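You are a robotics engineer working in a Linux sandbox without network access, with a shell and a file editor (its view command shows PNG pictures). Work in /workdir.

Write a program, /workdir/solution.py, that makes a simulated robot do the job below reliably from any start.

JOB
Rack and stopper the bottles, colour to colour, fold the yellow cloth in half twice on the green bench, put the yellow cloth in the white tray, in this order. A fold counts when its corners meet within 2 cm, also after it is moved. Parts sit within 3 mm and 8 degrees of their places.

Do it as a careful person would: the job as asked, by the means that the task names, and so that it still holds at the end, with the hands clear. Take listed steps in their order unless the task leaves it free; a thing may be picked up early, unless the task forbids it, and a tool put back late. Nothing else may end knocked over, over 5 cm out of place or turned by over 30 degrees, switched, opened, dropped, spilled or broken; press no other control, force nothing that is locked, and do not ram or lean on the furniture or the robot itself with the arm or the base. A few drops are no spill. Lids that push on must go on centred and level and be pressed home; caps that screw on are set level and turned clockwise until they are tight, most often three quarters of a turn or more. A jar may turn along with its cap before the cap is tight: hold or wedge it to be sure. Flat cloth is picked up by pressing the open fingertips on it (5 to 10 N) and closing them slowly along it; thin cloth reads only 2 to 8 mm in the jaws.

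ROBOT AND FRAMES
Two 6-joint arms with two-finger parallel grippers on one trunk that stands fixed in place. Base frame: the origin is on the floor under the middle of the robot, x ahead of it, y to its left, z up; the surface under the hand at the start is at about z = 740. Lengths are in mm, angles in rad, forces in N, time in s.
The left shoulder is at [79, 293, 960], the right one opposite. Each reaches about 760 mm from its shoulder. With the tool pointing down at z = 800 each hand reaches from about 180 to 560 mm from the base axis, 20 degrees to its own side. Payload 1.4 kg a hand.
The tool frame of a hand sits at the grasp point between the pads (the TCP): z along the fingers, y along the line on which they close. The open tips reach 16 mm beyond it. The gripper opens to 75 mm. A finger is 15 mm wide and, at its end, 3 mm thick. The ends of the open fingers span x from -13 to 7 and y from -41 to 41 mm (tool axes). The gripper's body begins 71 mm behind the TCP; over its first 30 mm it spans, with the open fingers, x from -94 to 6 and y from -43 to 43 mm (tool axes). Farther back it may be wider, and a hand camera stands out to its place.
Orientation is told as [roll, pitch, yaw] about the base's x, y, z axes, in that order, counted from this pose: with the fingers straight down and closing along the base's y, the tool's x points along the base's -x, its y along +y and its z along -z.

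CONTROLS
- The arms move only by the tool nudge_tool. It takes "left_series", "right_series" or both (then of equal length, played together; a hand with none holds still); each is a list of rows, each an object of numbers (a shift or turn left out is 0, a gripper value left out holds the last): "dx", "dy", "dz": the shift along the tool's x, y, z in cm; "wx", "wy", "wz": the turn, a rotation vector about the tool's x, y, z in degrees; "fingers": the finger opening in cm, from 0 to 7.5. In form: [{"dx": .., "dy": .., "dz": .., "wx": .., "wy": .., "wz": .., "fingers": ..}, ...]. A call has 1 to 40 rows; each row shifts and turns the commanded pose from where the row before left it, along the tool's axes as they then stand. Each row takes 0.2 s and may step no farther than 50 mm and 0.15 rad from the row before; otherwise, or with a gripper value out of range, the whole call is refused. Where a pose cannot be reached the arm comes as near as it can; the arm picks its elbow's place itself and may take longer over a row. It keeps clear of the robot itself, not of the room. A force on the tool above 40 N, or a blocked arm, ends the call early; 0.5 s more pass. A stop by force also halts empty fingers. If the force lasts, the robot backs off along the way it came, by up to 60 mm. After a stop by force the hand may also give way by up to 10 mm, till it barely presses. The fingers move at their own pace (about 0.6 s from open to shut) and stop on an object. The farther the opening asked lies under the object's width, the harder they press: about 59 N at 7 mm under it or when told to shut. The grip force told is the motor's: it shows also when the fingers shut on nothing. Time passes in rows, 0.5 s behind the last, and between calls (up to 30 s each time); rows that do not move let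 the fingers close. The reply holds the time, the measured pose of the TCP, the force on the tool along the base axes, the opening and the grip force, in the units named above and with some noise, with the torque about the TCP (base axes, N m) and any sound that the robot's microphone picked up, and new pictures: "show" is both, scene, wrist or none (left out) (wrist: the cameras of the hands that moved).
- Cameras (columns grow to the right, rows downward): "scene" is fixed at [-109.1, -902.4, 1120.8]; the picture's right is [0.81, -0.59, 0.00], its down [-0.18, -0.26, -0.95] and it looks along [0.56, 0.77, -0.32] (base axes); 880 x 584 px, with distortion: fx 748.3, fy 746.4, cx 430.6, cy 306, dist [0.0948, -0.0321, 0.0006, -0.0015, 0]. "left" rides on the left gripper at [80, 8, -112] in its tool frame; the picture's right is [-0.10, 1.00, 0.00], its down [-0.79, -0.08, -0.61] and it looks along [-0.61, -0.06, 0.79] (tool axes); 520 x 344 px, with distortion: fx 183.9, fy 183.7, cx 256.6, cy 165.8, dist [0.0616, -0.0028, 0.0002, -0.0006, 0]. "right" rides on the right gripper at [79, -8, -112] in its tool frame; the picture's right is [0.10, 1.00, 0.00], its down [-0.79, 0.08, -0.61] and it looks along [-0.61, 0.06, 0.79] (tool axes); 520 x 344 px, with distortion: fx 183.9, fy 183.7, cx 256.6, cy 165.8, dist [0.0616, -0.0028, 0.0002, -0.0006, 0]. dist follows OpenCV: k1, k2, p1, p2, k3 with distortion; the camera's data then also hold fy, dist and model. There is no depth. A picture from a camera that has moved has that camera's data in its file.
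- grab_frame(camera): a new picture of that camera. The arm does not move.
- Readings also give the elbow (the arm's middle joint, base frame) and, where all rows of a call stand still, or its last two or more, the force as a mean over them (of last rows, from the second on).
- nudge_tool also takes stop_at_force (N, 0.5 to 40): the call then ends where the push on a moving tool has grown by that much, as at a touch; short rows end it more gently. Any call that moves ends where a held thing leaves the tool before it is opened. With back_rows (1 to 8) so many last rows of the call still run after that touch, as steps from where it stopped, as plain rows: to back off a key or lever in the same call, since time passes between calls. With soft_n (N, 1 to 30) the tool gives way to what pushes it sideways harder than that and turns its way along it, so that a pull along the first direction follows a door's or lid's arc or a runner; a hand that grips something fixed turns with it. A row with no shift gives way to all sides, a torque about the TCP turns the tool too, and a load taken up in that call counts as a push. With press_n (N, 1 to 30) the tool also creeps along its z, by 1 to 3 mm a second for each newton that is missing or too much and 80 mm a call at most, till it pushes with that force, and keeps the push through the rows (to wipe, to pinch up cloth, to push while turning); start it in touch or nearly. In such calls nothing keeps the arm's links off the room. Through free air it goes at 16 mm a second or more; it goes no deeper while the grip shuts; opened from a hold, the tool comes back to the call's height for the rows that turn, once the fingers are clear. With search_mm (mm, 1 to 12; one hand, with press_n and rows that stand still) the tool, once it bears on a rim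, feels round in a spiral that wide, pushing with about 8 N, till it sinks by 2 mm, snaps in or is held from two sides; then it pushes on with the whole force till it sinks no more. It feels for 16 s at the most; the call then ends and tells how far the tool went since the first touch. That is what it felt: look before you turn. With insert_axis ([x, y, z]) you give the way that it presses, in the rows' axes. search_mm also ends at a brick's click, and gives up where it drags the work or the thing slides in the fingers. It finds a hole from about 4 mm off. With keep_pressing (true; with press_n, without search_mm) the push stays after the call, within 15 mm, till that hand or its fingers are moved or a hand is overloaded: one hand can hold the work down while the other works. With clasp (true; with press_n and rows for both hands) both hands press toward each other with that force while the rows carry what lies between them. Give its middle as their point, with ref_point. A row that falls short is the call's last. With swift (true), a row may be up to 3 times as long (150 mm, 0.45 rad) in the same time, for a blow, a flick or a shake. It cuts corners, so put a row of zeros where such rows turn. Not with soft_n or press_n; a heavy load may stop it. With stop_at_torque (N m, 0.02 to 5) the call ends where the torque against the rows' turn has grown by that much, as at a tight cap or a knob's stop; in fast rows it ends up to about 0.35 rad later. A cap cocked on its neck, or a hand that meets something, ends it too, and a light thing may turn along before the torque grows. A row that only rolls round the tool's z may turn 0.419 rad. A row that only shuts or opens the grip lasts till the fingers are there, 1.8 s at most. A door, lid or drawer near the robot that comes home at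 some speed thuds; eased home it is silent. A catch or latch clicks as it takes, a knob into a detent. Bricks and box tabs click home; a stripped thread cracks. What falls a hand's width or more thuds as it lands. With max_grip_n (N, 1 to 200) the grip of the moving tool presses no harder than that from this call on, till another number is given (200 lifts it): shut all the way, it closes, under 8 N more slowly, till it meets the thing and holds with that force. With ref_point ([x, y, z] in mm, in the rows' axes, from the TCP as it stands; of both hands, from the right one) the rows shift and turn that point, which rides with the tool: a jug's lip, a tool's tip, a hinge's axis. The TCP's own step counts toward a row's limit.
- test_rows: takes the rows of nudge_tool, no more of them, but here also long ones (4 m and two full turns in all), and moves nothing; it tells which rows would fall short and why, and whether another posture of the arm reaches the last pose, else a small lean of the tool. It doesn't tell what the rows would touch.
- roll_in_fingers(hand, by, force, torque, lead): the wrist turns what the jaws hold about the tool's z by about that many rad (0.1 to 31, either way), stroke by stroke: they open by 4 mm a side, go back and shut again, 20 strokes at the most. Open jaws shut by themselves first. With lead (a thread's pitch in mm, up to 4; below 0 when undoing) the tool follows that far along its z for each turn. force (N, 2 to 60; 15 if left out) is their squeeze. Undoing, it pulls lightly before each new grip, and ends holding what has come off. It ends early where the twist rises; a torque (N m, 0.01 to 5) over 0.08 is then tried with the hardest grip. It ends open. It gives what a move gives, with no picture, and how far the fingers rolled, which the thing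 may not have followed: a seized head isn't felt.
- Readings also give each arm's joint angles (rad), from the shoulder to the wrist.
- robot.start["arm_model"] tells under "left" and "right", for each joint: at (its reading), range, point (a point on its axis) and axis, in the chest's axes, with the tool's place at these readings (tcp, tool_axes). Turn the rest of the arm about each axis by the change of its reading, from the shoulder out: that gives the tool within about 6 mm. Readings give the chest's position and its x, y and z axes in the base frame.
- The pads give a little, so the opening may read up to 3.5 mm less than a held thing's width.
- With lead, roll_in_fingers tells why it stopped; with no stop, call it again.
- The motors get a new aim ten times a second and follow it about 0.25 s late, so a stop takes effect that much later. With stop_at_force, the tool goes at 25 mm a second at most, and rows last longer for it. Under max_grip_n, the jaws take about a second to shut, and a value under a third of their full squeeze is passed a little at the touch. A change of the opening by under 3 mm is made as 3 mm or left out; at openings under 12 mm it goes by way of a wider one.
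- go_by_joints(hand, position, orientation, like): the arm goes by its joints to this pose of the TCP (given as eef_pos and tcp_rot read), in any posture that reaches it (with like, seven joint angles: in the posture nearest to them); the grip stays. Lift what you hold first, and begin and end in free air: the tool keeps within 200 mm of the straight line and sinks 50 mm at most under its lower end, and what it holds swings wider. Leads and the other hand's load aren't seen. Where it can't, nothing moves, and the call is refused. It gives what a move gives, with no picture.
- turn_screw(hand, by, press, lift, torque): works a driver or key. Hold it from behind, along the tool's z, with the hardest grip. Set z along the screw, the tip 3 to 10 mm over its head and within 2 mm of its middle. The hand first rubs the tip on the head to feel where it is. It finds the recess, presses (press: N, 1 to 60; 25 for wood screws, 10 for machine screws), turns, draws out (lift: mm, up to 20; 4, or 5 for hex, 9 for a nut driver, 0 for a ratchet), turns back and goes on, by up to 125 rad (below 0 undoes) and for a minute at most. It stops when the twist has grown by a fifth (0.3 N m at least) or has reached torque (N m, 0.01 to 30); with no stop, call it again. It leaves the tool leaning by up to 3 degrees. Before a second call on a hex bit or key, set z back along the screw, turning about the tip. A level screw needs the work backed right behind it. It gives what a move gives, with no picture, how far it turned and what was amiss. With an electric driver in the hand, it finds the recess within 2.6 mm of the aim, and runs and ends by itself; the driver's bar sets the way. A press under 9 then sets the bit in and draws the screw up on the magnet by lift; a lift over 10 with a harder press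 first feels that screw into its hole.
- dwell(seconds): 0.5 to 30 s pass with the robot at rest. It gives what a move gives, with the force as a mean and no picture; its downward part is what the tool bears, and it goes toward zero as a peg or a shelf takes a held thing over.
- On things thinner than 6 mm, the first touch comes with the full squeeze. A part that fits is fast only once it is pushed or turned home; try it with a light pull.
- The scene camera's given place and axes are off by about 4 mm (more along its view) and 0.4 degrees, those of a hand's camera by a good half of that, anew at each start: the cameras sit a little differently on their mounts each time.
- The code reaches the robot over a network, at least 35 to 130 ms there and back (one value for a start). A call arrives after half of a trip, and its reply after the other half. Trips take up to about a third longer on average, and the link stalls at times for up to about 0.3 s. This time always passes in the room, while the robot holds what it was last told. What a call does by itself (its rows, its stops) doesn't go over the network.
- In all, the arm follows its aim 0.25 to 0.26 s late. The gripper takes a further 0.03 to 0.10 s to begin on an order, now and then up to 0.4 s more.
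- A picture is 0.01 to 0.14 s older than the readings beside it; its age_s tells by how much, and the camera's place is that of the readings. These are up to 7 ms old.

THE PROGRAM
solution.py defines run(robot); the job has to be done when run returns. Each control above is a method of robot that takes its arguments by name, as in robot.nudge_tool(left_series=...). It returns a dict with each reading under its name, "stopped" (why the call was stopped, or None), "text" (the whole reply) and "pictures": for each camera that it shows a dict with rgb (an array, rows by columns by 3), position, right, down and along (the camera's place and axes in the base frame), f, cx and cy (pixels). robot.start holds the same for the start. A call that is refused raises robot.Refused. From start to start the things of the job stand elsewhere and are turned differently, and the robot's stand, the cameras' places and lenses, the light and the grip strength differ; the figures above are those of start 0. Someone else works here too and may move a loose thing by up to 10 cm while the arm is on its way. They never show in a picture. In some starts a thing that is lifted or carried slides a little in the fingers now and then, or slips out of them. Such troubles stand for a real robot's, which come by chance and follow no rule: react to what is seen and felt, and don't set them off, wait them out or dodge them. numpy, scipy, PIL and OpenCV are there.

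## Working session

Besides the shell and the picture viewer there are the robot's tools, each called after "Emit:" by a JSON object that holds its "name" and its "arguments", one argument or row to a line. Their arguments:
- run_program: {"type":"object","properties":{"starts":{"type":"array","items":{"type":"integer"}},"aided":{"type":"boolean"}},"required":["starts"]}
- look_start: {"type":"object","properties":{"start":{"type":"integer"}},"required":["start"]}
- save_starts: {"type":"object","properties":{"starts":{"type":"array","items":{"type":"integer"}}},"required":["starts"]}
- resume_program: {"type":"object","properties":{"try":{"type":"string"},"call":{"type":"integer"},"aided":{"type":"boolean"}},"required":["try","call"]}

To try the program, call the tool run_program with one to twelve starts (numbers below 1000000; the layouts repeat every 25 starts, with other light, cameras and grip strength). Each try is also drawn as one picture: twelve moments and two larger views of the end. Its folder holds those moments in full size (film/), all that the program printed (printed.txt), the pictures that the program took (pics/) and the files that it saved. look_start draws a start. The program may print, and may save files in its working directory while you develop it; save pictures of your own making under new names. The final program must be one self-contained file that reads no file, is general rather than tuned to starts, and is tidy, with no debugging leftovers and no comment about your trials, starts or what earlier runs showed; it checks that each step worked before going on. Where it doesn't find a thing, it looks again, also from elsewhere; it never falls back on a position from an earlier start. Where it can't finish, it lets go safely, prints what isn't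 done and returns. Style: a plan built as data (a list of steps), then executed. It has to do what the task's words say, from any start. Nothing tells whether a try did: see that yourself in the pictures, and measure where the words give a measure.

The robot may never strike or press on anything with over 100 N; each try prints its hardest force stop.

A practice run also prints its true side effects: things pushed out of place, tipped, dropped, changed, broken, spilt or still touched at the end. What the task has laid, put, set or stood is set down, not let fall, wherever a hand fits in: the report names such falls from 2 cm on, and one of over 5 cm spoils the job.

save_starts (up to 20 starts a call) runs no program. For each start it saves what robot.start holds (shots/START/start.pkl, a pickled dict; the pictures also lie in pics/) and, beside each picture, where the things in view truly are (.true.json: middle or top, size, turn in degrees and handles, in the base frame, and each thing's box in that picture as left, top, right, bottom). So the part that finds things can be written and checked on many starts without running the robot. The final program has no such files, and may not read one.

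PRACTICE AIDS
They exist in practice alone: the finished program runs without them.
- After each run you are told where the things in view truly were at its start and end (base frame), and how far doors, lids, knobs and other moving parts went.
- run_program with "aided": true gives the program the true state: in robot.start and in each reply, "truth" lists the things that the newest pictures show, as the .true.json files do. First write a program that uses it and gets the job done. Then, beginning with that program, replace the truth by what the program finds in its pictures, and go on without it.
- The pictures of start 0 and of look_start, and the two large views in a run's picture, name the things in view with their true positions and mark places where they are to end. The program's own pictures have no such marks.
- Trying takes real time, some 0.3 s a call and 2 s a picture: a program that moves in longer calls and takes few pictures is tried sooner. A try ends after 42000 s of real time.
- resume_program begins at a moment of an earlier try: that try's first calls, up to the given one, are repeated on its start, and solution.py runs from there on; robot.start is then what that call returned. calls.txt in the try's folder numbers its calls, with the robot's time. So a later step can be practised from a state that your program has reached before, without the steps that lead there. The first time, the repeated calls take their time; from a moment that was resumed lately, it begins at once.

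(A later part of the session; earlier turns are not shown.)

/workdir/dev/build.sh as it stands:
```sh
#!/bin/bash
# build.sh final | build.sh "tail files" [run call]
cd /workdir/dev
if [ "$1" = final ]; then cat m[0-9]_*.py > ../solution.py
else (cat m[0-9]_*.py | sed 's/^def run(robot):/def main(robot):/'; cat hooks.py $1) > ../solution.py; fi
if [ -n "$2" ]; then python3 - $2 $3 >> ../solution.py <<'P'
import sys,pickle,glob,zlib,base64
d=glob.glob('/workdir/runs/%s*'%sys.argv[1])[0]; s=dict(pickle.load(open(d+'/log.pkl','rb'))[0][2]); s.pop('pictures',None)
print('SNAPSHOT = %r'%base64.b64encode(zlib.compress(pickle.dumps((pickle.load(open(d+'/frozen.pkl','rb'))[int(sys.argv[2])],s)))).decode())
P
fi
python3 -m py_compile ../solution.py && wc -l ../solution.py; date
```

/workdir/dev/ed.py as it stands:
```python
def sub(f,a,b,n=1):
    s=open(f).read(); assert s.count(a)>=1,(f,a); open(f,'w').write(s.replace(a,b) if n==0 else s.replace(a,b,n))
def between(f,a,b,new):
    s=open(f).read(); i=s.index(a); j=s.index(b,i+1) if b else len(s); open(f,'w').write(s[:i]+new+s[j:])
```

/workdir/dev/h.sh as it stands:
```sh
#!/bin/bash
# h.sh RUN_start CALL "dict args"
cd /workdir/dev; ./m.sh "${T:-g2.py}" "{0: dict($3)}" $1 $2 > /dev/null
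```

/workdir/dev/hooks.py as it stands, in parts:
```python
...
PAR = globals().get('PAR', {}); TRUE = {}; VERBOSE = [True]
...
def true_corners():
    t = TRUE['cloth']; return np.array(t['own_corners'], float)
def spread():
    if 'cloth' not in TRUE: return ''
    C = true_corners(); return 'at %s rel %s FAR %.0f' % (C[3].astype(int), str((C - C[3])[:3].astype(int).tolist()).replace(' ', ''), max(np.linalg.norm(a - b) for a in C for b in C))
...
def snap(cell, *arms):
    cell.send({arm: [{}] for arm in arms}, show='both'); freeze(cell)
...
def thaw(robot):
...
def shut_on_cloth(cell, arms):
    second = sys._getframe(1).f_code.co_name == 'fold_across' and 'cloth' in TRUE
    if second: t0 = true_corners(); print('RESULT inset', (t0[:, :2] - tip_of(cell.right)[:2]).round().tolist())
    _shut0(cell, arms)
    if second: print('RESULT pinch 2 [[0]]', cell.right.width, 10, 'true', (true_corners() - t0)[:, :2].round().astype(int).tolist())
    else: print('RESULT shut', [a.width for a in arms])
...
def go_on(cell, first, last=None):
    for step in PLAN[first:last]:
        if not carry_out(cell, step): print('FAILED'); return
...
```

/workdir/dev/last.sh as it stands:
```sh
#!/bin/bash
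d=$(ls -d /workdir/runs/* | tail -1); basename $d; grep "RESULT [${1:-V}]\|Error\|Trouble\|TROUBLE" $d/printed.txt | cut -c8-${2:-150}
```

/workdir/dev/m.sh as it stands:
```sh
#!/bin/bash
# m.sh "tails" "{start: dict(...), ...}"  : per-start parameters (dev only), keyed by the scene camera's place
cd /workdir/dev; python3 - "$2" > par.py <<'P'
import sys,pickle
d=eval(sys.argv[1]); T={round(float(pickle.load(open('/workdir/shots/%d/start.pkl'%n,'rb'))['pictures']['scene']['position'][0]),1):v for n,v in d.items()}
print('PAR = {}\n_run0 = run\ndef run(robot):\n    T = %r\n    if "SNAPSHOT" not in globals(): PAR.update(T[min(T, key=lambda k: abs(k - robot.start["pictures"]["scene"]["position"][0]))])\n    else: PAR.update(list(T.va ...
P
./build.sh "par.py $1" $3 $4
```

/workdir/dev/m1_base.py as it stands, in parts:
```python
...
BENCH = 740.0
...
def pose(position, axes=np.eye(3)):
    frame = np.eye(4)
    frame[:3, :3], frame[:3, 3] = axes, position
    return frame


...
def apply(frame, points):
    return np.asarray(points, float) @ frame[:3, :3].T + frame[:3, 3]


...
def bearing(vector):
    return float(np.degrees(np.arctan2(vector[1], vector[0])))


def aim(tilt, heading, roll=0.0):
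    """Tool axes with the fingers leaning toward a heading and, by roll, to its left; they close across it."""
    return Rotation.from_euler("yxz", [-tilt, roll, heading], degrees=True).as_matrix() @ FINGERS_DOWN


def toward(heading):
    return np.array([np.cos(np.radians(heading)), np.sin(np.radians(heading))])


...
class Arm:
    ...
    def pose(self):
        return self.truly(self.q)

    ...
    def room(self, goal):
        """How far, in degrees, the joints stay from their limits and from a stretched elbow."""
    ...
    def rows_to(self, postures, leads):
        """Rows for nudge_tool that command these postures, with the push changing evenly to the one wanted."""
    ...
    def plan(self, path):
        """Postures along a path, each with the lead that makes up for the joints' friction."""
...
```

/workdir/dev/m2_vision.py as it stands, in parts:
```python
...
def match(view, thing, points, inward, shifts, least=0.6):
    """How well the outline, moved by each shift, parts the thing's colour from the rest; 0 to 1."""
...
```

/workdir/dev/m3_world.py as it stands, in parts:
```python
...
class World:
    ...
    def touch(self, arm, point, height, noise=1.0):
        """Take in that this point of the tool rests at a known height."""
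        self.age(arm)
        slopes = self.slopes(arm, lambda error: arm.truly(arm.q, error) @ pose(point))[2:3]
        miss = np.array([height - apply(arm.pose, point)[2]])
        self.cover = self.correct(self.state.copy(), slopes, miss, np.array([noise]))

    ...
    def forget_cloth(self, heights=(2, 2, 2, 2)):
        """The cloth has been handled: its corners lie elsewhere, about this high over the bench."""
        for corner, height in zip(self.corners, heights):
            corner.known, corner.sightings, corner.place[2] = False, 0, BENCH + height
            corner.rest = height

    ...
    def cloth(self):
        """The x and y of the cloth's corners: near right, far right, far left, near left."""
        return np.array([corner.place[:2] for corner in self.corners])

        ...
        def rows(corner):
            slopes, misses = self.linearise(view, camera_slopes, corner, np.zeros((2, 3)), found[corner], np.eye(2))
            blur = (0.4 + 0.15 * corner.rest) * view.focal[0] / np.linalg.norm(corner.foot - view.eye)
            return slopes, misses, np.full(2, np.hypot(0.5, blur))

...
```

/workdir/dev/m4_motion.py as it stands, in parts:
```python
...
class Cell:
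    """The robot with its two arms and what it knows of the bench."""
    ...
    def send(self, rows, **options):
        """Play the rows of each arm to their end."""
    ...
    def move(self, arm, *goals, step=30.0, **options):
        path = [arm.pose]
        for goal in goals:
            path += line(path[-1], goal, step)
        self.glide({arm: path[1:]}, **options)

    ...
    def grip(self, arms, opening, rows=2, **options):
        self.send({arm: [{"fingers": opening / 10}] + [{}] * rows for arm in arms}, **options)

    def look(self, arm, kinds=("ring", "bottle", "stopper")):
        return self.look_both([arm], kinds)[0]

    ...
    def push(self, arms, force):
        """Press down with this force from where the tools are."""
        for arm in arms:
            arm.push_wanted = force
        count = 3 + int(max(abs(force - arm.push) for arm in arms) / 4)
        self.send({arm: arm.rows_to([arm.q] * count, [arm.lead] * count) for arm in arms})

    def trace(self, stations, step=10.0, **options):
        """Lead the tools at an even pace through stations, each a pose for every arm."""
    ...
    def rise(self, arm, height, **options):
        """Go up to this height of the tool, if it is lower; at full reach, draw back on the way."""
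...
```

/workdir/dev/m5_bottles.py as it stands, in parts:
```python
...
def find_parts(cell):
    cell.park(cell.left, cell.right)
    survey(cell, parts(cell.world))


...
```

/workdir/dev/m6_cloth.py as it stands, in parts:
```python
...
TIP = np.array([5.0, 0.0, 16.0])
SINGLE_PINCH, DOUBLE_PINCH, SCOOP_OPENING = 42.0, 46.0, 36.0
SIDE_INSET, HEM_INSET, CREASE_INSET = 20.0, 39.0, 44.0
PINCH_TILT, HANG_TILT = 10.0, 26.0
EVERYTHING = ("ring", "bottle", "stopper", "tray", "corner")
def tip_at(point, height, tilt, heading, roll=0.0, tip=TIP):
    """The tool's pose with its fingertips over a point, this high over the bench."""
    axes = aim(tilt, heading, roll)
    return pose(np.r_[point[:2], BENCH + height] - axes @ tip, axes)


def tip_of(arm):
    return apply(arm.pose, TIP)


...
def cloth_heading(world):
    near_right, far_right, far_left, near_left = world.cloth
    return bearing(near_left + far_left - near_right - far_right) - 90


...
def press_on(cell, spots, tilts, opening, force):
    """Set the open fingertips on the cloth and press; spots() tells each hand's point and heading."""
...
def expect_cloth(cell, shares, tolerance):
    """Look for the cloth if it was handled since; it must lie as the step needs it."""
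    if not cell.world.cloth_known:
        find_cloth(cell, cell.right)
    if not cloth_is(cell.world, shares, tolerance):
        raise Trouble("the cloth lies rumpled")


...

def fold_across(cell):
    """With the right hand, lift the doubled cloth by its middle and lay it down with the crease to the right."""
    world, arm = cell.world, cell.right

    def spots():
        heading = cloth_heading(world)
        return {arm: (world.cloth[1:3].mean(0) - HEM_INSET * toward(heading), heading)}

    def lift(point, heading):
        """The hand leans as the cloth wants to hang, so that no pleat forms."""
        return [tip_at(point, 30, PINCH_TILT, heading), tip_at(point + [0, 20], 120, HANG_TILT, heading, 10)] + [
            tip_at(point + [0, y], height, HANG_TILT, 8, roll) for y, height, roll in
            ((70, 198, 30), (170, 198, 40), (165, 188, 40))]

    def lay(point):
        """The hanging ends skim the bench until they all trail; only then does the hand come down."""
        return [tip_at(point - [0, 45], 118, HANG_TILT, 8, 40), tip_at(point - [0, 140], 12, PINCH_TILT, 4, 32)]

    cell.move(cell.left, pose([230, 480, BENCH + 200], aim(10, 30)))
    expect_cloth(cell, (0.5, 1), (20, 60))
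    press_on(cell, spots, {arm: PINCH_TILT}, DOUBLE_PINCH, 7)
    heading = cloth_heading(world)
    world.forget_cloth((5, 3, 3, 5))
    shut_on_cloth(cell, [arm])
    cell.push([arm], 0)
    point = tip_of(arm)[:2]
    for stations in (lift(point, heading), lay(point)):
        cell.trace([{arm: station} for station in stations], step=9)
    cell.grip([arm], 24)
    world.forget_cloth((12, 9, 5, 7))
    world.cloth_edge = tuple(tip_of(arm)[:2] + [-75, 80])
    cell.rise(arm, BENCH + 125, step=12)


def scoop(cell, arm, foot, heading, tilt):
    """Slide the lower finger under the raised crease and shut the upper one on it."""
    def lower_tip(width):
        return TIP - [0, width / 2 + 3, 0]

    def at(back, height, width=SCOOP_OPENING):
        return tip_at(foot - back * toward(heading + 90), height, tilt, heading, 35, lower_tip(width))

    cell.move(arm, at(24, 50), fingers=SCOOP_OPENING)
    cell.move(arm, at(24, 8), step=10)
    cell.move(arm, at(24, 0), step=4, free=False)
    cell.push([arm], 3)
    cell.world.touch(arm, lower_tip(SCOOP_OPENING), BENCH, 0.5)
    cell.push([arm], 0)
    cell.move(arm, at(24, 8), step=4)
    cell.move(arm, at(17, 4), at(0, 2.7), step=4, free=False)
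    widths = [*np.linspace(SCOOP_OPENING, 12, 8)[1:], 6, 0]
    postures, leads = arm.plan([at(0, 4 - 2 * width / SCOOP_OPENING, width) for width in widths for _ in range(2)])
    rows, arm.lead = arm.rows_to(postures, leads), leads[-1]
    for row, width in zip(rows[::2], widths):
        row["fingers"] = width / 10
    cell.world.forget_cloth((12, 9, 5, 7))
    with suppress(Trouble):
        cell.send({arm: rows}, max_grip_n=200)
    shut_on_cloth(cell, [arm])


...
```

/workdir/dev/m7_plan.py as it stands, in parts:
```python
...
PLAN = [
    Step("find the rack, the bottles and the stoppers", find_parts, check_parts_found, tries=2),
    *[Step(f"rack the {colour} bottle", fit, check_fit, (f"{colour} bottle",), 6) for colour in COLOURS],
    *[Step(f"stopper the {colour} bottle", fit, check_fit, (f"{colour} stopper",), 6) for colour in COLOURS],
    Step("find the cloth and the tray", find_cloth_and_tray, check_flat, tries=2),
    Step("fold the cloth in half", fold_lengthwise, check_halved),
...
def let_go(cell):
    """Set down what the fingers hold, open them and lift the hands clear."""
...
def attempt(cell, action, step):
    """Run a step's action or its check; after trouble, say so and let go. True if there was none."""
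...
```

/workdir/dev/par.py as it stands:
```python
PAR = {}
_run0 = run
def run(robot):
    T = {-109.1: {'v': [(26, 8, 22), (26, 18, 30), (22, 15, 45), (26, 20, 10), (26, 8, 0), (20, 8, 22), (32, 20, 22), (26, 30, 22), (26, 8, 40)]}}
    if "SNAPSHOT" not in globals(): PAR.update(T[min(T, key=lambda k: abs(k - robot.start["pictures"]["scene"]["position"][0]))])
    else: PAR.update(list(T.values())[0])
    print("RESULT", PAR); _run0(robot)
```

```bash
cd /workdir/dev; python3 - <<'E'
from ed import *
import inspect
print(inspect.getsource(sub)); print(inspect.getsource(between))
E
sed -n '/#88 /,/#112 /p' ../runs/089_start34/printed.txt | grep -v "^   seen" | cut -c1-170; python3 -c "
import pickle
L=pickle.load(open('/workdir/runs/089_start34/log.pkl','rb'))
for e in L[::-1]:
    if e[0]=='send' and e[2].get('truth'):
        t=e[2]['truth']; print(t if isinstance(t,list) else {k:[x for x in v if 'cloth' in x['name']] for k,v in t.items()}); break
" | cut -c1-1500
```

```text
def sub(f,a,b,n=1):
    s=open(f).read(); assert s.count(a)>=1,(f,a); open(f,'w').write(s.replace(a,b) if n==0 else s.replace(a,b,n))

def between(f,a,b,new):
    s=open(f).read(); i=s.index(a); j=s.index(b,i+1) if b else len(s); open(f,'w').write(s[:i]+new+s[j:])

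#88 168s look_both<look:982<find_cloth:1379 R[ 255.2 -121.8  929.7] t21 w12.0 F[3. 2. 1.] 
#89 170s move<find_cloth:1378<check_quartered:1425 R[ 295.3 -207.7  929. ] t20 w12.0 F[-1.  0. -1.] 
#90 171s look_both<look:982<find_cloth:1379 R[ 295.4 -207.7  929. ] t20 w12.0 F[-2.  0. -0.] 
RESULT quarter [0] -13.643097010732282 at [452 -21 743] rel [[-7,4,0],[3,-3,-2],[4,1,1]] FAR 12
===== put the cloth in the white tray
#91 174s move<scoop:1577<lay_in_tray:1613 R[ 385.5 -177.6  816.8] t37 w36.0 F[-2. -0.  1.] 
#92 176s move<scoop:1578<lay_in_tray:1613 R[ 382.4 -180.1  773.1] t36 w36.0 F[1. 1. 2.] 
#93 177s move<scoop:1579<lay_in_tray:1613 R[ 382.8 -180.1  764.7] t36 w36.0 F[-3.  1.  2.] 
#94 178s push<scoop:1580<lay_in_tray:1613 R[ 382.8 -180.6  764.2] t36 w35.9 F[-2.  0.  5.] 
#95 179s push<scoop:1582<lay_in_tray:1613 R[ 384.  -180.   766.1] t37 w36.0 F[-2. -0.  1.] 
#96 181s move<scoop:1583<lay_in_tray:1613 R[ 383.7 -179.8  772.9] t36 w36.0 F[-1.  0. -2.] 
#97 184s move<scoop:1584<lay_in_tray:1613 R[ 389.7 -157.   768.5] t36 w36.0 F[-2. -2.  2.] 
#98 188s scoop<lay_in_tray:1613<attempt:1669 R[ 389.  -165.1  765.9] t39 w3.4 F[1. 1. 4.] 
   CLOTH [[444, -16, 743], [455, -23, 741], [465, -37, 741], [452, -20, 742]] 
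#99 189s grip<shut_on_cloth:1482<shut_on_cloth:1820 R[ 389.1 -165.1  766. ] t39 w3.4 F[0. 0. 3.] 
RESULT shut [3.4]
RESULT scoop 3.4 at [452 -20 742] rel [[-8,4,1],[3,-3,-1],[13,-17,-1]] FAR 30
#100 190s trace<lay_in_tray:1615<attempt:1669 R[ 387.  -174.1  794.3] t36 w3.4 F[ 0.  1. -2.] 
   CLOTH [[443, -34, 743], [454, -41, 741], [464, -55, 741], [451, -37, 742]] 
#101 193s trace<lay_in_tray:1615<attempt:1669 R[ 385.3 -123.6  876.2] t32 w3.4 F[-4. -1. -2.] 
   CLOTH [[438, -53, 742], [448, -62, 741], [457, -75, 745], [445, -57, 742]] 
#102 196s trace<lay_in_tray:1615<attempt:1669 R[ 447.3 -112.2  933.5] t27 w3.4 F[-2. -1. -0.] 
   CLOTH [[483, -91, 765], [482, -97, 763], [501, -109, 781], [485, -93, 766]] 
#103 198s trace<lay_in_tray:1615<attempt:1669 R[ 528.  -138.   934.1] t27 w3.4 F[6. 2. 2.] 
   CLOTH [[565, -112, 765], [564, -118, 764], [583, -130, 781], [567, -114, 767]] 
#104 199s trace<lay_in_tray:1615<attempt:1669 R[ 528.2 -162.1  916.5] t26 w3.4 F[5. 0. 0.] 
   CLOTH [[563, -136, 747], [563, -142, 746], [583, -149, 763], [565, -137, 749]] 
#105 202s trace<lay_in_tray:1615<attempt:1669 R[ 528.7 -250.3  899.9] t22 w3.4 F[1. 1. 2.] 
   CLOTH [[569, -194, 741], [572, -199, 741], [585, -212, 749], [571, -194, 742]] 
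#106 204s trace<lay_in_tray:1615<attempt:1669 R[ 528.1 -326.7  850.7] t18 w3.4 F[-2.  1.  0.] 
   CLOTH [[576, -203, 760], [581, -209, 761], [598, -219, 768], [581, -203, 763]] 
#107 208s trace<lay_in_tray:1615<attempt:1669 R[ 533.  -420.4  780.9] t19 w3.4 F[-6.  3.  1.] 
   CLOTH [[566, -273, 746], [573, -278, 745], [590, -285, 746], [571, -273, 748]] 
#108 210s grip<lay_in_tray:1616<attempt:1669 R[ 533.9 -418.6  781.9] t19 w26.4 F[-1.  0. -0.] 
   CLOTH [[566, -272, 746], [573, -277, 745], [590, -283, 746], [571, -272, 748]] 
#109 212s move<rise:1014<lay_in_tray:1618 R[ 533.  -419.2  834.7] t19 w26.4 F[-10.   4.   0.] 
   CLOTH [[566, -273, 746], [573, -277, 745], [590, -283, 746], [571, -272, 747]] 
#110 214s move<rise:1014<check_in_tray:1436 R[ 525.5 -418.5  906. ] t22 w26.4 F[10. -2.  2.] 
#111 216s move<check_in_tray:1438<attempt:1669 R[ 422.8 -325.7  932.6] t16 w12.4 F[ 7. -2.  1.] 
#112 217s look_both<look:982<check_in_tray:1439 R[ 422.6 -325.5  932.4] t15 w12.4 F[ 3. -1.  0.] 
[{'name': 'bottle rack', 'centre': [440.0, 310.0, 753.0], 'size': [216.0, 90.0, 26.0], 'yaw': -90.0, 'tilt': 0, 'foot_top_z': [740.0, 766.0]}, {'name': 'red density bottle', 'centre': [639.0, 221.0, 783.0], 'size': [45.0, 45.0, 78.0], 'yaw': -87.0, 'tilt': 0, 'foot_top_z': [744.0, 822.0]}, {'name': 'red stopper', 'centre': [565.0, 289.0, 765.0], 'size': [17.0, 17.0, 42.0], 'yaw': -87.0, 'tilt': 0, 'foot_top_z': [744.0, 786.0]}, {'name': 'blue density bottle', 'centre': [631.0, 365.0, 783.0], 'size': [45.0, 45.0, 78.0], 'yaw': -87.0, 'tilt': 0, 'foot_top_z': [744.0, 822.0]}, {'name': 'blue stopper', 'centre': [569.0, 217.0, 765.0], 'size': [17.0, 17.0, 42.0], 'yaw': -87.0, 'tilt': 0, 'foot_top_z': [744.0, 786.0]}, {'name': 'black density bottle', 'centre': [635.0, 293.0, 783.0], 'size': [45.0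, 45.0, 78.0], 'yaw': -87.0, 'tilt': 0, 'foot_top_z': [744.0, 822.0]}, {'name': 'black stopper', 'centre': [561.0, 361.0, 765.0], 'size': [17.0, 17.0, 42.0], 'yaw': -87.0, 'tilt': 0, 'foot_top_z': [744.0, 786.0]}, {'name': 'yellow cloth', 'centre': [500.0, -350.0, 748.0], 'corners': [[424.0, -271.0, 745.0], [421.0, -427.0, 762.0], [568.0, -443.0, 746.0], [590.0, -283.0, 746.0]], 'top_z': 768.0, 'own_corners': [[566.0, -273.0, 746.0], [573.0, -277.0, 745.0], [590.0, -283.0, 746.0], [571.0, -272.0, 747.0]], 'lies_open': 0.28}, {'name': 'green bench', 'top': [520.0, -10.0, 740.0], 'size': [1260.0, 780.0], 'yaw': -90.0}, {'name': 'cloth tray', 'top': [510.0, -340.0, 744.0], 'size': [234.0, 264
```

```bash
cd /workdir/dev; cp m6_cloth.py old/m6_094.py; python3 - <<'E'
from ed import *
between('m6_cloth.py','def fold_across(cell):','def scoop(','''def fold_across(cell):
    """With the right hand, lift the doubled cloth by its middle and lay it down with the crease to the right."""
    world, arm = cell.world, cell.right

    def spots():
        heading = cloth_heading(world)
        return {arm: (world.cloth[1:3].mean(0) - HEM_INSET * toward(heading), heading)}

    cell.move(cell.left, pose([230, 480, BENCH + 200], aim(10, 30)))
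    expect_cloth(cell, (0.5, 1), (20, 60))
    press_on(cell, spots, {arm: PINCH_TILT}, DOUBLE_PINCH, 7)
    lay_across(cell, arm)


def lay_across(cell, arm):
    world, heading = cell.world, cloth_heading(cell.world)
    world.forget_cloth((5, 3, 3, 5))
    shut_on_cloth(cell, [arm])
    cell.push([arm], 0)
    point = tip_of(arm)[:2]

    def hanging(left, height):
        """The hand leans as the cloth wants to hang, so that no pleat forms, and rolls no more than it must."""
        poses = [tip_at(point + [0, left], height, HANG_TILT, HANG_YAW, roll) for roll in range(HANG_ROLL, 45, 3)]
        return next((goal for goal in poses if arm.room(goal) > 15), poses[-1])

    lift = [tip_at(point, 30, PINCH_TILT, heading), tip_at(point + [0, 20], 120, HANG_TILT, heading, 10),
            hanging(70, 198), hanging(160, 198), hanging(155, 188)]
    # The hanging ends skim the bench until they all trail; only then does the hand come down.
    lay = [hanging(90, 166), hanging(-45, 118), tip_at(point - [0, 140], 12, PINCH_TILT, 4, 32)]
    for stations in (lift, lay):
        cell.trace([{arm: station} for station in stations], step=9)
    cell.grip([arm], 24)
    world.forget_cloth((12, 9, 5, 7))
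    world.cloth_edge = tuple(tip_of(arm)[:2] + [-75, 80])
    cell.rise(arm, BENCH + 125, step=12)


''')
sub('m6_cloth.py','PINCH_TILT, HANG_TILT = 10.0, 26.0','PINCH_TILT, HANG_TILT, HANG_YAW, HANG_ROLL = 10, 25, 13, 12')
sub('hooks.py',"== 'fold_across' and","== 'lay_across' and")
E
cat > g7.py <<'E'
def main(robot):
    cell = thaw(robot); arm = cell.right
    globals().update(PAR)
    lay_across(cell, arm); print('RESULT VAR', PAR, spread())
E
T=g7.py ./h.sh 058_start0 66 ""
```

```text
(no output)
```

Emit:
{"name": "resume_program", "arguments": {
  "try": "058_start0",
  "call": 66,
  "aided": true
}}

```text
start 0: the program ran to its end; ended at 143 s after 7 calls; force stops 0; side effects: none; picture: runs/095_start0/film.png
truly, at the start (base frame, mm): bottle rack middle [440.0, 160.0, 753.0], turned -90.0 degrees; red density bottle middle [638.0, 95.0, 783.0], turned -90.0 degrees; red stopper middle [569.0, 167.0, 765.0], turned -90.0 degrees; blue density bottle middle [639.0, 239.0, 783.0], turned -90.0 degrees; blue stopper middle [568.0, 95.0, 765.0], turned -90.0 degrees; black density bottle middle [639.0, 167.0, 783.0], turned -90.0 degrees; black stopper middle [569.0, 239.0, 765.0], turned -90.0 degrees; yellow cloth middle [514.0, -160.0, 741.0], its own corners [[367.0, -326.0, 741.0], [664.0, -329.0, 742.0], [662.0, 10.0, 741.0], [364.0, 6.0, 746.0]], 100% lying open; green bench top [520.0, -160.0, 740.0], turned -90.0 degrees; cloth tray top [510.0, -490.0, 744.0], turned -90.0 degrees; bottle tray middle [609.0, 167.0, 748.0], turned -90.0 degrees; white tray middle [510.0, -490.0, 752.0], turned -90.0 degrees; density bottle leaflet middle [785.0, -198.0, 873.0], turned -95.0 degrees
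truly, at the end (base frame, mm): bottle rack middle [440.0, 160.0, 753.0], turned -90.0 degrees; red density bottle middle [638.0, 95.0, 783.0], turned -90.0 degrees; red stopper middle [569.0, 167.0, 765.0], turned -90.0 degrees; blue density bottle middle [639.0, 239.0, 783.0], turned -90.0 degrees; blue stopper middle [568.0, 95.0, 765.0], turned -90.0 degrees; black density bottle middle [639.0, 167.0, 783.0], turned -90.0 degrees; black stopper middle [569.0, 239.0, 765.0], turned -90.0 degrees; yellow cloth middle [371.0, -226.0, 745.0], its own corners [[448.0, -158.0, 742.0], [461.0, -172.0, 741.0], [455.0, -157.0, 745.0], [453.0, -159.0, 744.0]], 27% lying open; green bench top [520.0, -160.0, 740.0], turned -90.0 degrees; cloth tray top [510.0, -490.0, 744.0], turned -90.0 degrees; white tray middle [510.0, -490.0, 752.0], turned -90.0 degrees; density bottle leaflet middle [785.0, -198.0, 873.0], turned -95.0 degrees
```

```bash
cd /workdir/dev; ./last.sh Vp; T=g7.py ./h.sh 089_start37 66 ""
```

```text
095_start0
pinch 2 [[0]] 3.8 10 true [[12, 22], [11, 24], [10, -21], [10, -20]]
VAR {} at [ 453 -159  744] rel [[-5,1,-2],[8,-13,-3],[2,2,1]] FAR 19
```

Emit:
{"name": "resume_program", "arguments": {
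  "try": "089_start37",
  "call": 66,
  "aided": true
}}

```text
start 37: the program ran to its end; ended at 148 s after 7 calls; force stops 0; side effects: none; picture: runs/096_start37/film.png
truly, at the start (base frame, mm): bottle rack middle [440.0, 260.0, 753.0], turned -90.0 degrees; red density bottle middle [644.0, 195.0, 783.0], turned -89.0 degrees; red stopper middle [573.0, 266.0, 765.0], turned -89.0 degrees; blue density bottle middle [642.0, 339.0, 783.0], turned -89.0 degrees; blue stopper middle [574.0, 194.0, 765.0], turned -89.0 degrees; black density bottle middle [643.0, 267.0, 783.0], turned -89.0 degrees; black stopper middle [572.0, 338.0, 765.0], turned -89.0 degrees; yellow cloth middle [514.0, -60.0, 741.0], its own corners [[367.0, -226.0, 741.0], [664.0, -229.0, 742.0], [662.0, 110.0, 741.0], [364.0, 106.0, 746.0]], 100% lying open; green bench top [520.0, -60.0, 740.0], turned -90.0 degrees; cloth tray top [510.0, -390.0, 744.0], turned -90.0 degrees; white tray middle [510.0, -390.0, 752.0], turned -90.0 degrees
truly, at the end (base frame, mm): bottle rack middle [440.0, 260.0, 753.0], turned -90.0 degrees; red density bottle middle [644.0, 195.0, 783.0], turned -89.0 degrees; red stopper middle [573.0, 266.0, 765.0], turned -89.0 degrees; blue density bottle middle [642.0, 339.0, 783.0], turned -89.0 degrees; blue stopper middle [574.0, 194.0, 765.0], turned -89.0 degrees; black density bottle middle [643.0, 267.0, 783.0], turned -89.0 degrees; black stopper middle [572.0, 338.0, 765.0], turned -89.0 degrees; yellow cloth middle [387.0, -125.0, 745.0], its own corners [[478.0, -78.0, 742.0], [483.0, -82.0, 741.0], [483.0, -73.0, 745.0], [482.0, -74.0, 744.0]], 27% lying open; green bench top [520.0, -60.0, 740.0], turned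 -90.0 degrees; cloth tray top [510.0, -390.0, 744.0], turned -90.0 degrees; white tray middle [510.0, -390.0, 752.0], turned -90.0 degrees; density bottle leaflet middle [791.0, -77.0, 873.0], turned -89.0 degrees
```

```bash
cd /workdir/dev; ./last.sh Vp
```

```text
096_start37
pinch 2 [[0]] 3.6 10 true [[7, 19], [7, 21], [9, -24], [10, -23]]
VAR {} at [482 -74 744] rel [[-4,-4,-2],[1,-8,-3],[1,1,1]] FAR 10
```

```bash
cd /workdir/dev; cat > g8.py <<'E'
def main(robot):
    cell = thaw(robot); world, arm = cell.world, cell.right
    near_right, far_right = world.cloth[:2]; heading = bearing(far_right - near_right)
    foot = far_right - PAR.get('inset', CREASE_INSET) * toward(heading) + PAR.get('deep', 8) * toward(heading + 90)
    W, roll, adv, up, tilt = PAR.get('open', 36), PAR.get('roll', 35), PAR.get('adv', 0), PAR.get('up', 2), PAR.get('tilt', 15)
    lower_tip = lambda width: TIP - [0, width / 2 + 3, 0]
    at = lambda back, height, width=W: tip_at(foot - back * toward(heading + 90), height, tilt, heading, roll, lower_tip(width))
    c0 = true_corners(); o = [spread().split('rel ')[1]]
    def note(): o.append(str((true_corners() - c0)[:, :2].round().astype(int).tolist()).replace(' ', ''))
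    cell.move(arm, at(24, 50), fingers=W)
    cell.move(arm, at(24, 8), step=10)
    cell.move(arm, at(24, 0), step=4, free=False)
    cell.push([arm], 3); cell.world.touch(arm, lower_tip(W), BENCH, 0.5); cell.push([arm], 0)
    cell.move(arm, at(24, 8), step=4)
    if PAR.get('pics'): snap(cell, arm)
    cell.move(arm, at(17, 4), at(0, 2.7), step=4, free=False); note()
    if PAR.get('pics'): snap(cell, arm)
    widths = [*np.linspace(W, 12, 8)[1:], 6, 0]
    postures, leads = arm.plan([at(-adv * (1 - width / W), 2 + up * (1 - width / W), width) for width in widths for _ in range(2)])
    rows, arm.lead = arm.rows_to(postures, leads), leads[-1]
    for row, width in zip(rows[::2], widths): row["fingers"] = width / 10
    with suppress(Trouble): cell.send({arm: rows}, max_grip_n=200)
    shut_on_cloth(cell, [arm]); note()
    if PAR.get('pics'): snap(cell, arm)
    for g in (tip_at(foot, 40, tilt, heading, 35), tip_at(foot + [0, 50], 120, tilt, heading, 30), tip_at(foot + [40, 60], 180, tilt, heading, 25)): cell.trace([{arm: g}], step=10)
    for g in (tip_at(foot + [40, 20], 140, tilt, heading, 25), tip_at(foot + [40, -10], 40, tilt, heading, 25))[:0]: cell.trace([{arm: g}], step=10)
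    print('RESULT VAR', PAR, ' '.join(o), 'w%.1f' % arm.width, 'hang', spread().split('rel ')[1])
E
T=g8.py ./h.sh 089_start34 90 "pics=1"; cat raw.py | head -30
```

```text
from dbg import *
import argparse
p=argparse.ArgumentParser(); p.add_argument('calls',type=int,nargs='+'); p.add_argument('-r'); p.add_argument('-z',type=float,default=1); p.add_argument('-c',type=int,default=3); p.add_argument('-k',type=int,nargs=4); p.add_argument('-m',default='left')
a=p.parse_args(); run=glob.glob('/workdir/runs/%s*'%a.r)[0] if a.r else lastrun()
L=pickle.load(open(run+'/log.pkl','rb')); ims=[]
for n in a.calls:
  for m in a.m.split(','):
    for e in L:
        pic=e[4].get(m) if e[0]=='send' else e[3] if e[0]=='look' and e[2]==m else None
        if e[1]==n and pic is not None:
            I=np.array(pic['rgb'])
            if a.k: I=I[a.k[1]:a.k[3],a.k[0]:a.k[2]]
            I=cv2.resize(I,None,fx=a.z,fy=a.z,interpolation=cv2.INTER_CUBIC); cv2.putText(I,'%d %s'%(n,m[0]),(4,18),0,.6,(255,0,0),2); ims.append(I); break
sheet(ims,a.c)
```

Emit:
{"name": "resume_program", "arguments": {
  "try": "089_start34",
  "call": 90,
  "aided": true
}}

```text
start 34: the program ran to its end; ended at 191 s after 11 calls; force stops 0; side effects: bottle cloth is still touched; picture: runs/097_start34/film.png
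truly, at the start (base frame, mm): bottle rack middle [440.0, 310.0, 753.0], turned -90.0 degrees; red density bottle middle [639.0, 221.0, 783.0], turned -87.0 degrees; red stopper middle [565.0, 289.0, 765.0], turned -87.0 degrees; blue density bottle middle [631.0, 365.0, 783.0], turned -87.0 degrees; blue stopper middle [569.0, 217.0, 765.0], turned -87.0 degrees; black density bottle middle [635.0, 293.0, 783.0], turned -87.0 degrees; black stopper middle [561.0, 361.0, 765.0], turned -87.0 degrees; yellow cloth middle [514.0, -10.0, 741.0], its own corners [[367.0, -176.0, 741.0], [664.0, -179.0, 742.0], [662.0, 160.0, 741.0], [364.0, 156.0, 746.0]], 100% lying open; green bench top [520.0, -10.0, 740.0], turned -90.0 degrees; cloth tray top [510.0, -340.0, 744.0], turned -90.0 degrees; white tray middle [510.0, -340.0, 752.0], turned -90.0 degrees
truly, at the end (base frame, mm): bottle rack middle [440.0, 310.0, 753.0], turned -90.0 degrees; red density bottle middle [639.0, 221.0, 783.0], turned -87.0 degrees; red stopper middle [565.0, 289.0, 765.0], turned -87.0 degrees; blue density bottle middle [631.0, 365.0, 783.0], turned -87.0 degrees; blue stopper middle [569.0, 217.0, 765.0], turned -87.0 degrees; black density bottle middle [635.0, 293.0, 783.0], turned -87.0 degrees; black stopper middle [561.0, 361.0, 765.0], turned -87.0 degrees; yellow cloth middle [365.0, -81.0, 745.0], its own corners [[445.0, -16.0, 743.0], [455.0, -23.0, 741.0], [463.0, -34.0, 743.0], [452.0, -20.0, 742.0]], 27% lying open; green bench top [520.0, -10.0, 740.0], turned -90.0 degrees; cloth tray top [510.0, -340.0, 744.0], turned -90.0 degrees; white tray middle [510.0, -340.0, 752.0], turned -90.0 degrees; density bottle leaflet middle [805.0, -10.0, 873.0], turned -90.0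 degrees
```

```bash
cd /workdir/dev; ./last.sh V 260; ls ../runs/097*/pics; cat sheet.py
```

```text
097_start34
se Trouble("the fingers did not get hold of the cloth")
th>.Trouble: the fingers did not get hold of the cloth
117_right.json
117_right.png
125_right.json
125_right.png
125_scene.json
125_scene.png
127_right.json
127_right.png
127_scene.json
127_scene.png
import sys,glob,cv2,numpy as np
# sheet.py RUNDIR cam x0 y0 x1 y1 zoom cols
d=sorted(glob.glob('/workdir/runs/%s*'%sys.argv[1]))[-1]; cam=sys.argv[2]; k=list(map(int,sys.argv[3:7])); z=float(sys.argv[7]); c=int(sys.argv[8])
fs=sorted(glob.glob(d+'/pics/*_%s.png'%cam))
if len(sys.argv)>9: fs=eval('fs[%s]'%sys.argv[9])
ims=[]
for f in fs:
    I=cv2.resize(cv2.imread(f)[k[1]:k[3],k[0]:k[2]],None,fx=z,fy=z,interpolation=cv2.INTER_CUBIC); cv2.putText(I,f.split('/')[-1][:3],(4,18),0,.6,(0,0,255),2); ims.append(I)
while len(ims)%c: ims.append(0*ims[0])
cv2.imwrite('/workdir/pics/a.png',np.vstack([np.hstack(ims[i:i+c]) for i in range(0,len(ims),c)]))
```

```bash
cd /workdir/dev; grep -v "^$" ../runs/097_start34/printed.txt | cut -c1-170 | head -24; python3 - <<'E'
import cv2,numpy as np
d='/workdir/runs/097_start34/pics/'
a=[cv2.resize(cv2.imread(d+'%d_right.png'%n)[60:344,110:410],None,fx=2,fy=2,interpolation=cv2.INTER_CUBIC) for n in (125,127)]
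cv2.imwrite('/workdir/pics/a.png',np.hstack(a))
E
```

```text
RESULT {'pics': 1}
#91 173s move R[ 381.7 -177.6  815.9] t38 w36.0 F[-1.  1.  1.] 
   CLOTH [[445, -17, 743], [455, -24, 741], [456, -20, 744], [452, -21, 743]] {'centre': [364.0, -80.0, 745.0], 'corners': [[319.0, 19.0, 765.0], [272.0, -143.0, 755.0], 
#92 175s move R[ 384.  -179.1  773.8] t38 w36.0 F[0. 1. 2.] 
   CLOTH [[445, -17, 743], [455, -24, 741], [456, -20, 744], [452, -21, 743]] 
#93 177s move R[ 382.8 -179.3  765.9] t38 w36.0 F[-0.  1.  2.] 
#94 178s push R[ 381.3 -179.7  763.5] t38 w35.9 F[-3. -1.  4.] 
#95 179s push R[ 381.5 -179.9  766.1] t38 w36.0 F[-1. -1.  5.] 
#96 181s move R[ 384.1 -179.4  774. ] t38 w36.0 F[-2. -1. -3.] 
#97 182s snap R[ 384.2 -179.6  774.1] t38 w36.0 F[-0.  0. -2.] 
#98 184s move R[ 388.4 -156.4  768.8] t38 w36.0 F[-1. -0.  1.] 
#99 185s snap R[ 388.5 -156.4  768.8] t38 w36.0 F[-3. -0.  2.] 
#100 189s  R[ 384.7 -170.   759.3] t37 w10.0 F[-0.  0.  2.] 
   CLOTH [[445, -16, 743], [455, -23, 741], [463, -34, 743], [452, -20, 742]] 
#101 191s grip<shut_on_cloth:1482<shut_on_cloth:1824 R[ 384.6 -170.   759.2] t37 w10.0 F[-0.  0.  2.] 
Traceback (most recent call last):
  File "solution.py", line 1835, in run
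    try: main(robot)
         ~~~~^^^^^^^
  File "solution.py", line 1869, in main
    shut_on_cloth(cell, [arm]); note()
    ~~~~~~~~~~~~~^^^^^^^^^^^^^
  File "solution.py", line 1824, in shut_on_cloth
    _shut0(cell, arms)
```

View /workdir/pics/a.png

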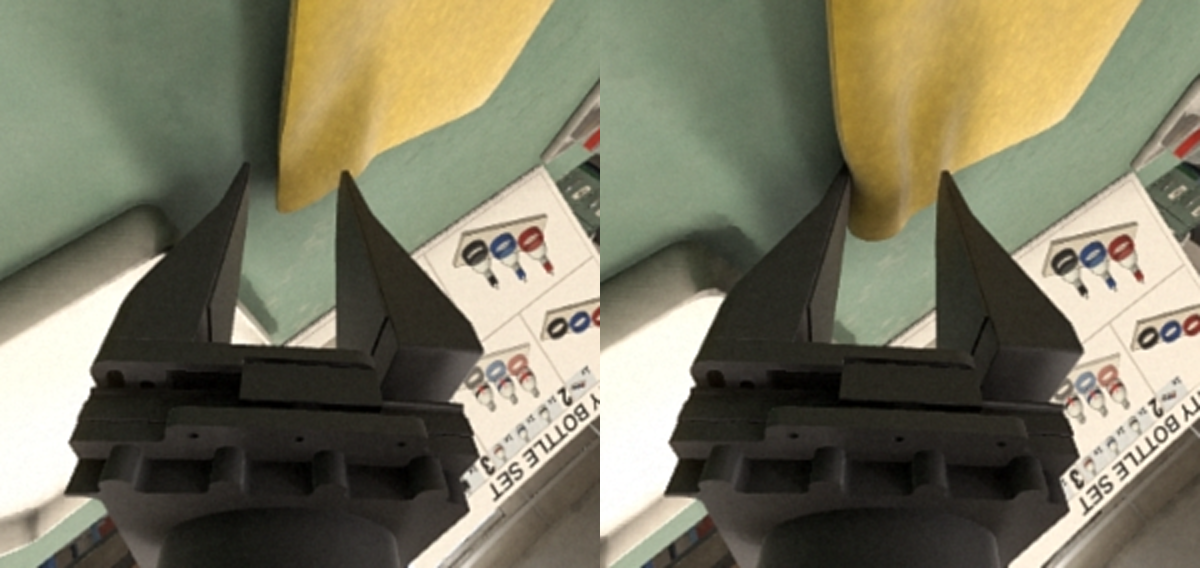

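View /workdir/runs/097_start34/pics/125_scene.png

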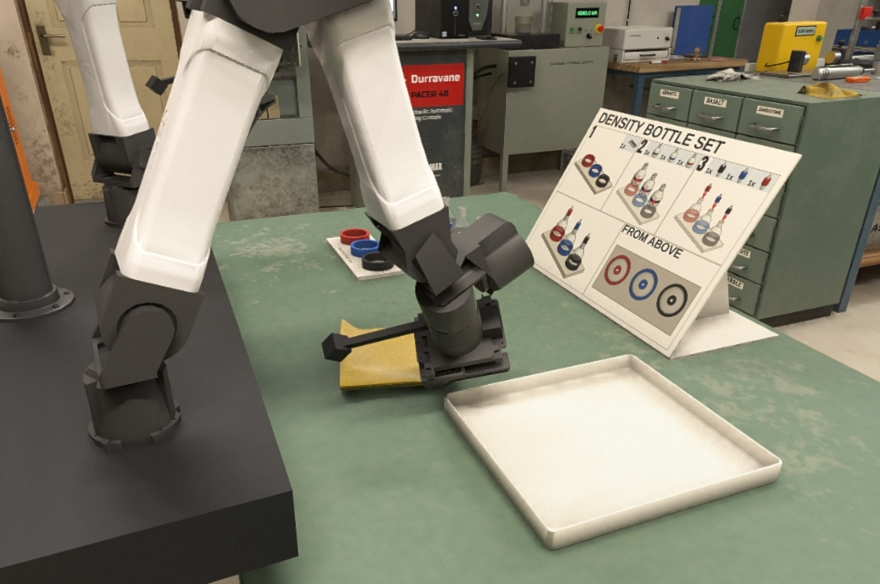

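```bash
cd /workdir/dev; for d in ../runs/089*; do python3 - $d <<'E'
import sys,re,numpy as np
t=open(sys.argv[1]+'/printed.txt').read()
a=re.search(r'move<scoop:1584.* R\[(.*?)\] t(\d+)',t); b=re.search(r's scoop<lay_in.* R\[(.*?)\] t(\d+) w(\S+) F(\[.*?\])(.*)',t); c=re.search(r'push<scoop:1580.* R\[(.*?)\]',t)
q=re.search(r'RESULT quarter.*rel (\S+)',t); s=re.search(r'RESULT scoop.*rel (\S+)',t)
if a and b:
    A,B,C=[np.array(x[1].split(),float) for x in (a,b,c)]
    print(sys.argv[1][-2:],C,(A-C).round(1),(B-A).round(1),a[2],b[2],b[3],b[4],b[5][:40],(np.array(eval(s[1]))-eval(q[1]))[:,:2].tolist())
E
done
```

```text
25 [ 387.7 -317.3  765.1] [ 6.4 23.   3. ] [  3.1 -10.8  -2. ] 42 44 3.3 [-1.  0.  4.]   [[0, 2], [0, 2], [0, 0]]
26 [ 386.6 -174.5  767. ] [ 5.9 24.1  2.6] [  0.2 -11.1  -3.8] 36 38 3.4 [1. 0. 3.]   [[1, 1], [1, 1], [1, 1]]
27 [ 385.8 -225.6  767.2] [ 8.3 23.1  1. ] [ -1.2 -10.6  -4.3] 36 38 3.6 [-0.  1.  3.]   [[0, 0], [0, 0], [3, -4]]
28 [ 381.1 -267.   762.9] [ 6.3 24.7  5.5] [-1.1 -9.2 -4.8] 42 44 3.4 [1. 2. 4.]   [[0, 6], [0, 6], [8, -14]]
31 [ 386.6 -174.5  766.5] [ 9.  22.8  2.3] [ -3.3 -10.5  -6.6] 36 37 3.4 [1. 1. 3.]   [[0, 1], [0, 2], [1, -1]]
32 [ 390.6 -125.1  766.8] [ 4.5 22.9  2.2] [ -2.1 -11.   -6.4] 38 39 6.6 [1. 0. 1.]   [[0, 0], [0, 0], [4, -6]]
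33 [ 391.6 -279.6  765.4] [11.9 20.1  2.8] [-4.  -8.  -5.2] 40 41 3.4 [0. 0. 4.]   [[-1, 0], [-1, 0], [0, -1]]
34 [ 382.8 -180.6  764.2] [ 6.9 23.6  4.3] [-0.7 -8.1 -2.6] 36 39 3.4 [1. 1. 4.]   [[-1, 0], [0, 0], [9, -18]]
35 [ 383.9 -228.8  765.7] [10.5 21.1  2. ] [-3.3 -8.4 -3.6] 36 38 3.7 [-0.  1.  4.]   [[0, 1], [-1, 1], [1, -5]]
37 [ 386.6 -224.5  766.5] [ 8.4 21.7  2.8] [-4.7 -9.3 -5.6] 38 39 3.3 [-1.  0.  3.]   [[0, -1], [0, -1], [1, 0]]
39 [ 383.1 -324.1  765.8] [ 8.6 23.9  2.8] [  1.8 -11.5  -4.8] 42 43 3.2 [-0.  2.  3.]   [[-1, 2], [-1, 3], [2, -3]]
```

```bash
cd /workdir/dev; cat > c4.py <<'E'
SCOOPS = [('base', {}), ('roll48', dict(roll=48)), ('deep14', dict(deep=14)), ('deep3', dict(deep=3)), ('up8', dict(up=8, deep=10)), ('r45adv', dict(roll=45, adv=8, deep=6))]
def scoop_variant(cell, name, v):
    world, arm = cell.world, cell.right
    near_right, far_right = world.cloth[:2]; heading = bearing(far_right - near_right)
    foot = far_right - v.get('inset', CREASE_INSET) * toward(heading) + v.get('deep', 8) * toward(heading + 90)
    W, roll, adv, up, tilt = v.get('open', 36), v.get('roll', 35), v.get('adv', 0), v.get('up', 2), v.get('tilt', 15)
    start = v.get('deep', 8) + 16
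    lower_tip = lambda width: TIP - [0, width / 2 + 3, 0]
    at = lambda back, height, width=W: tip_at(foot - back * toward(heading + 90), height, tilt, heading, roll, lower_tip(width))
    cell.move(arm, at(start, 50), fingers=W)
    c0 = true_corners(); o = []; T = np.array(TRUE['cloth']['corners']); T = T[np.argsort(T[:, 1])[:2]]; T = T[np.argsort(T[:, 0])]
    n = toward(bearing(T[1] - T[0]) + 90); o.append('in %.0f z%.0f' % ((foot - T[1, :2]) @ n, T[1, 2] - BENCH))
    def note(): d = true_corners() - c0; o.append(str((d[[2, 1, 0]] - d[3])[:, :2].round().astype(int).tolist()).replace(' ', ''))
    cell.move(arm, at(start, 8), step=10)
    cell.move(arm, at(start, 0), step=4, free=False)
    cell.push([arm], 3); cell.world.touch(arm, lower_tip(W), BENCH, 0.5); cell.push([arm], 0)
    cell.move(arm, at(start, 8), step=4)
    cell.move(arm, at(start - 7, v.get('skid', 2.7) + 1.3), at(0, v.get('skid', 2.7)), step=4, free=False)
    if PAR.get('pics'): cell.look(arm, [])
    widths = [*np.linspace(W, 12, 8)[1:], 6, 0]
    postures, leads = arm.plan([at(-adv * (1 - width / W), 2 + up * (1 - width / W), width) for width in widths for _ in range(2)])
    rows, arm.lead = arm.rows_to(postures, leads), leads[-1]
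    for row, width in zip(rows[::2], widths): row["fingers"] = width / 10
    with suppress(Trouble): cell.send({arm: rows}, max_grip_n=200)
    with suppress(Trouble): shut_on_cloth(cell, [arm])
    note(); low = apply(arm.pose, lower_tip(0)); o.append('w%.1f tip %.0f,%.0f' % (arm.width, (low[:2] - foot) @ toward(heading + 90), low[2] - BENCH))
    world.forget_cloth((12, 9, 5, 7)); point = HOME[0]
    def hanging(left, height):
        poses = [tip_at(point + [0, left], height, HANG_TILT, HANG_YAW, roll) for roll in range(HANG_ROLL, 45, 3)]
        return next((goal for goal in poses if arm.room(goal) > 15), poses[-1])
    for stations in ([tip_at(foot, 40, tilt, heading, 35), tip_at(foot + [0, 50], 120, 20, heading, 25), hanging(70, 198), hanging(140, 198), hanging(135, 188)], [hanging(90, 166), hanging(-45, 118), tip_at(point - [0, 140], 12, PINCH_TILT, 4, 32)]):
        cell.trace([{arm: station} for station in stations], step=11)
    w = arm.width; cell.grip([arm], 24); world.forget_cloth((12, 9, 5, 7)); world.cloth_edge = tuple(tip_of(arm)[:2] + [-75, 80]); cell.rise(arm, BENCH + 125, step=12)
    note(); print('RESULT VAR', name, ' '.join(o), 'w%.1f' % w, 'FAR', spread().split('FAR ')[1])
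HOME = []
_lay0 = lay_across
def lay_across(cell, arm): HOME.append(tip_of(arm)[:2]); _lay0(cell, arm)
def main(robot):
    cell = Cell(robot); find_parts(cell); go_on(cell, 7, 9)
    if not attempt(cell, fold_across, PLAN[9]): return
    k = PAR['k']
    for name, v in (SCOOPS + SCOOPS)[k % len(SCOOPS):][:PAR.get('n', 6)]:
        if not attempt(cell, check_quartered, PLAN[9]) or int(spread().split('FAR ')[1]) > 70: return
        try: scoop_variant(cell, name, v)
        except Trouble as t: print('RESULT VAR', name, 'TROUBLE', t); let_go(cell)
E
cat > v4.py <<'E'
import sys,glob,re,collections
R=collections.defaultdict(list)
for r in sys.argv[1:]:
  for d in sorted(glob.glob('/workdir/runs/%s*'%r), key=lambda d:int(d.split('start')[1])):
    for k,m in enumerate(re.finditer(r'RESULT VAR (\S+) (.*)',open(d+'/printed.txt').read())):
        x=re.match(r'in (\S+) z(\S+) (\S+) w(\S+) tip (\S+) (\S+) w(\S+) FAR (\d+)',m[2])
        if not x: R[m[1]].append(m[2][:40]); continue
        a,b=eval(x[3]),eval(x[6]); n=lambda v:round((v[0]**2+v[1]**2)**.5)
        R[m[1]].append('%s.%d in%s z%s t%s w%s:%d>%d,%d,%d'%(d.split('start')[1],k,x[1],x[2],x[5],x[4],n(a[0]),n(b[0]),n(b[1]),n(b[2])))
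for k,v in R.items(): print(k,' | '.join(v))
E
./m.sh c4.py "{s: dict(k=s) for s in range(15)}"
```

```text
1891 ../solution.py
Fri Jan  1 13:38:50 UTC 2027
```

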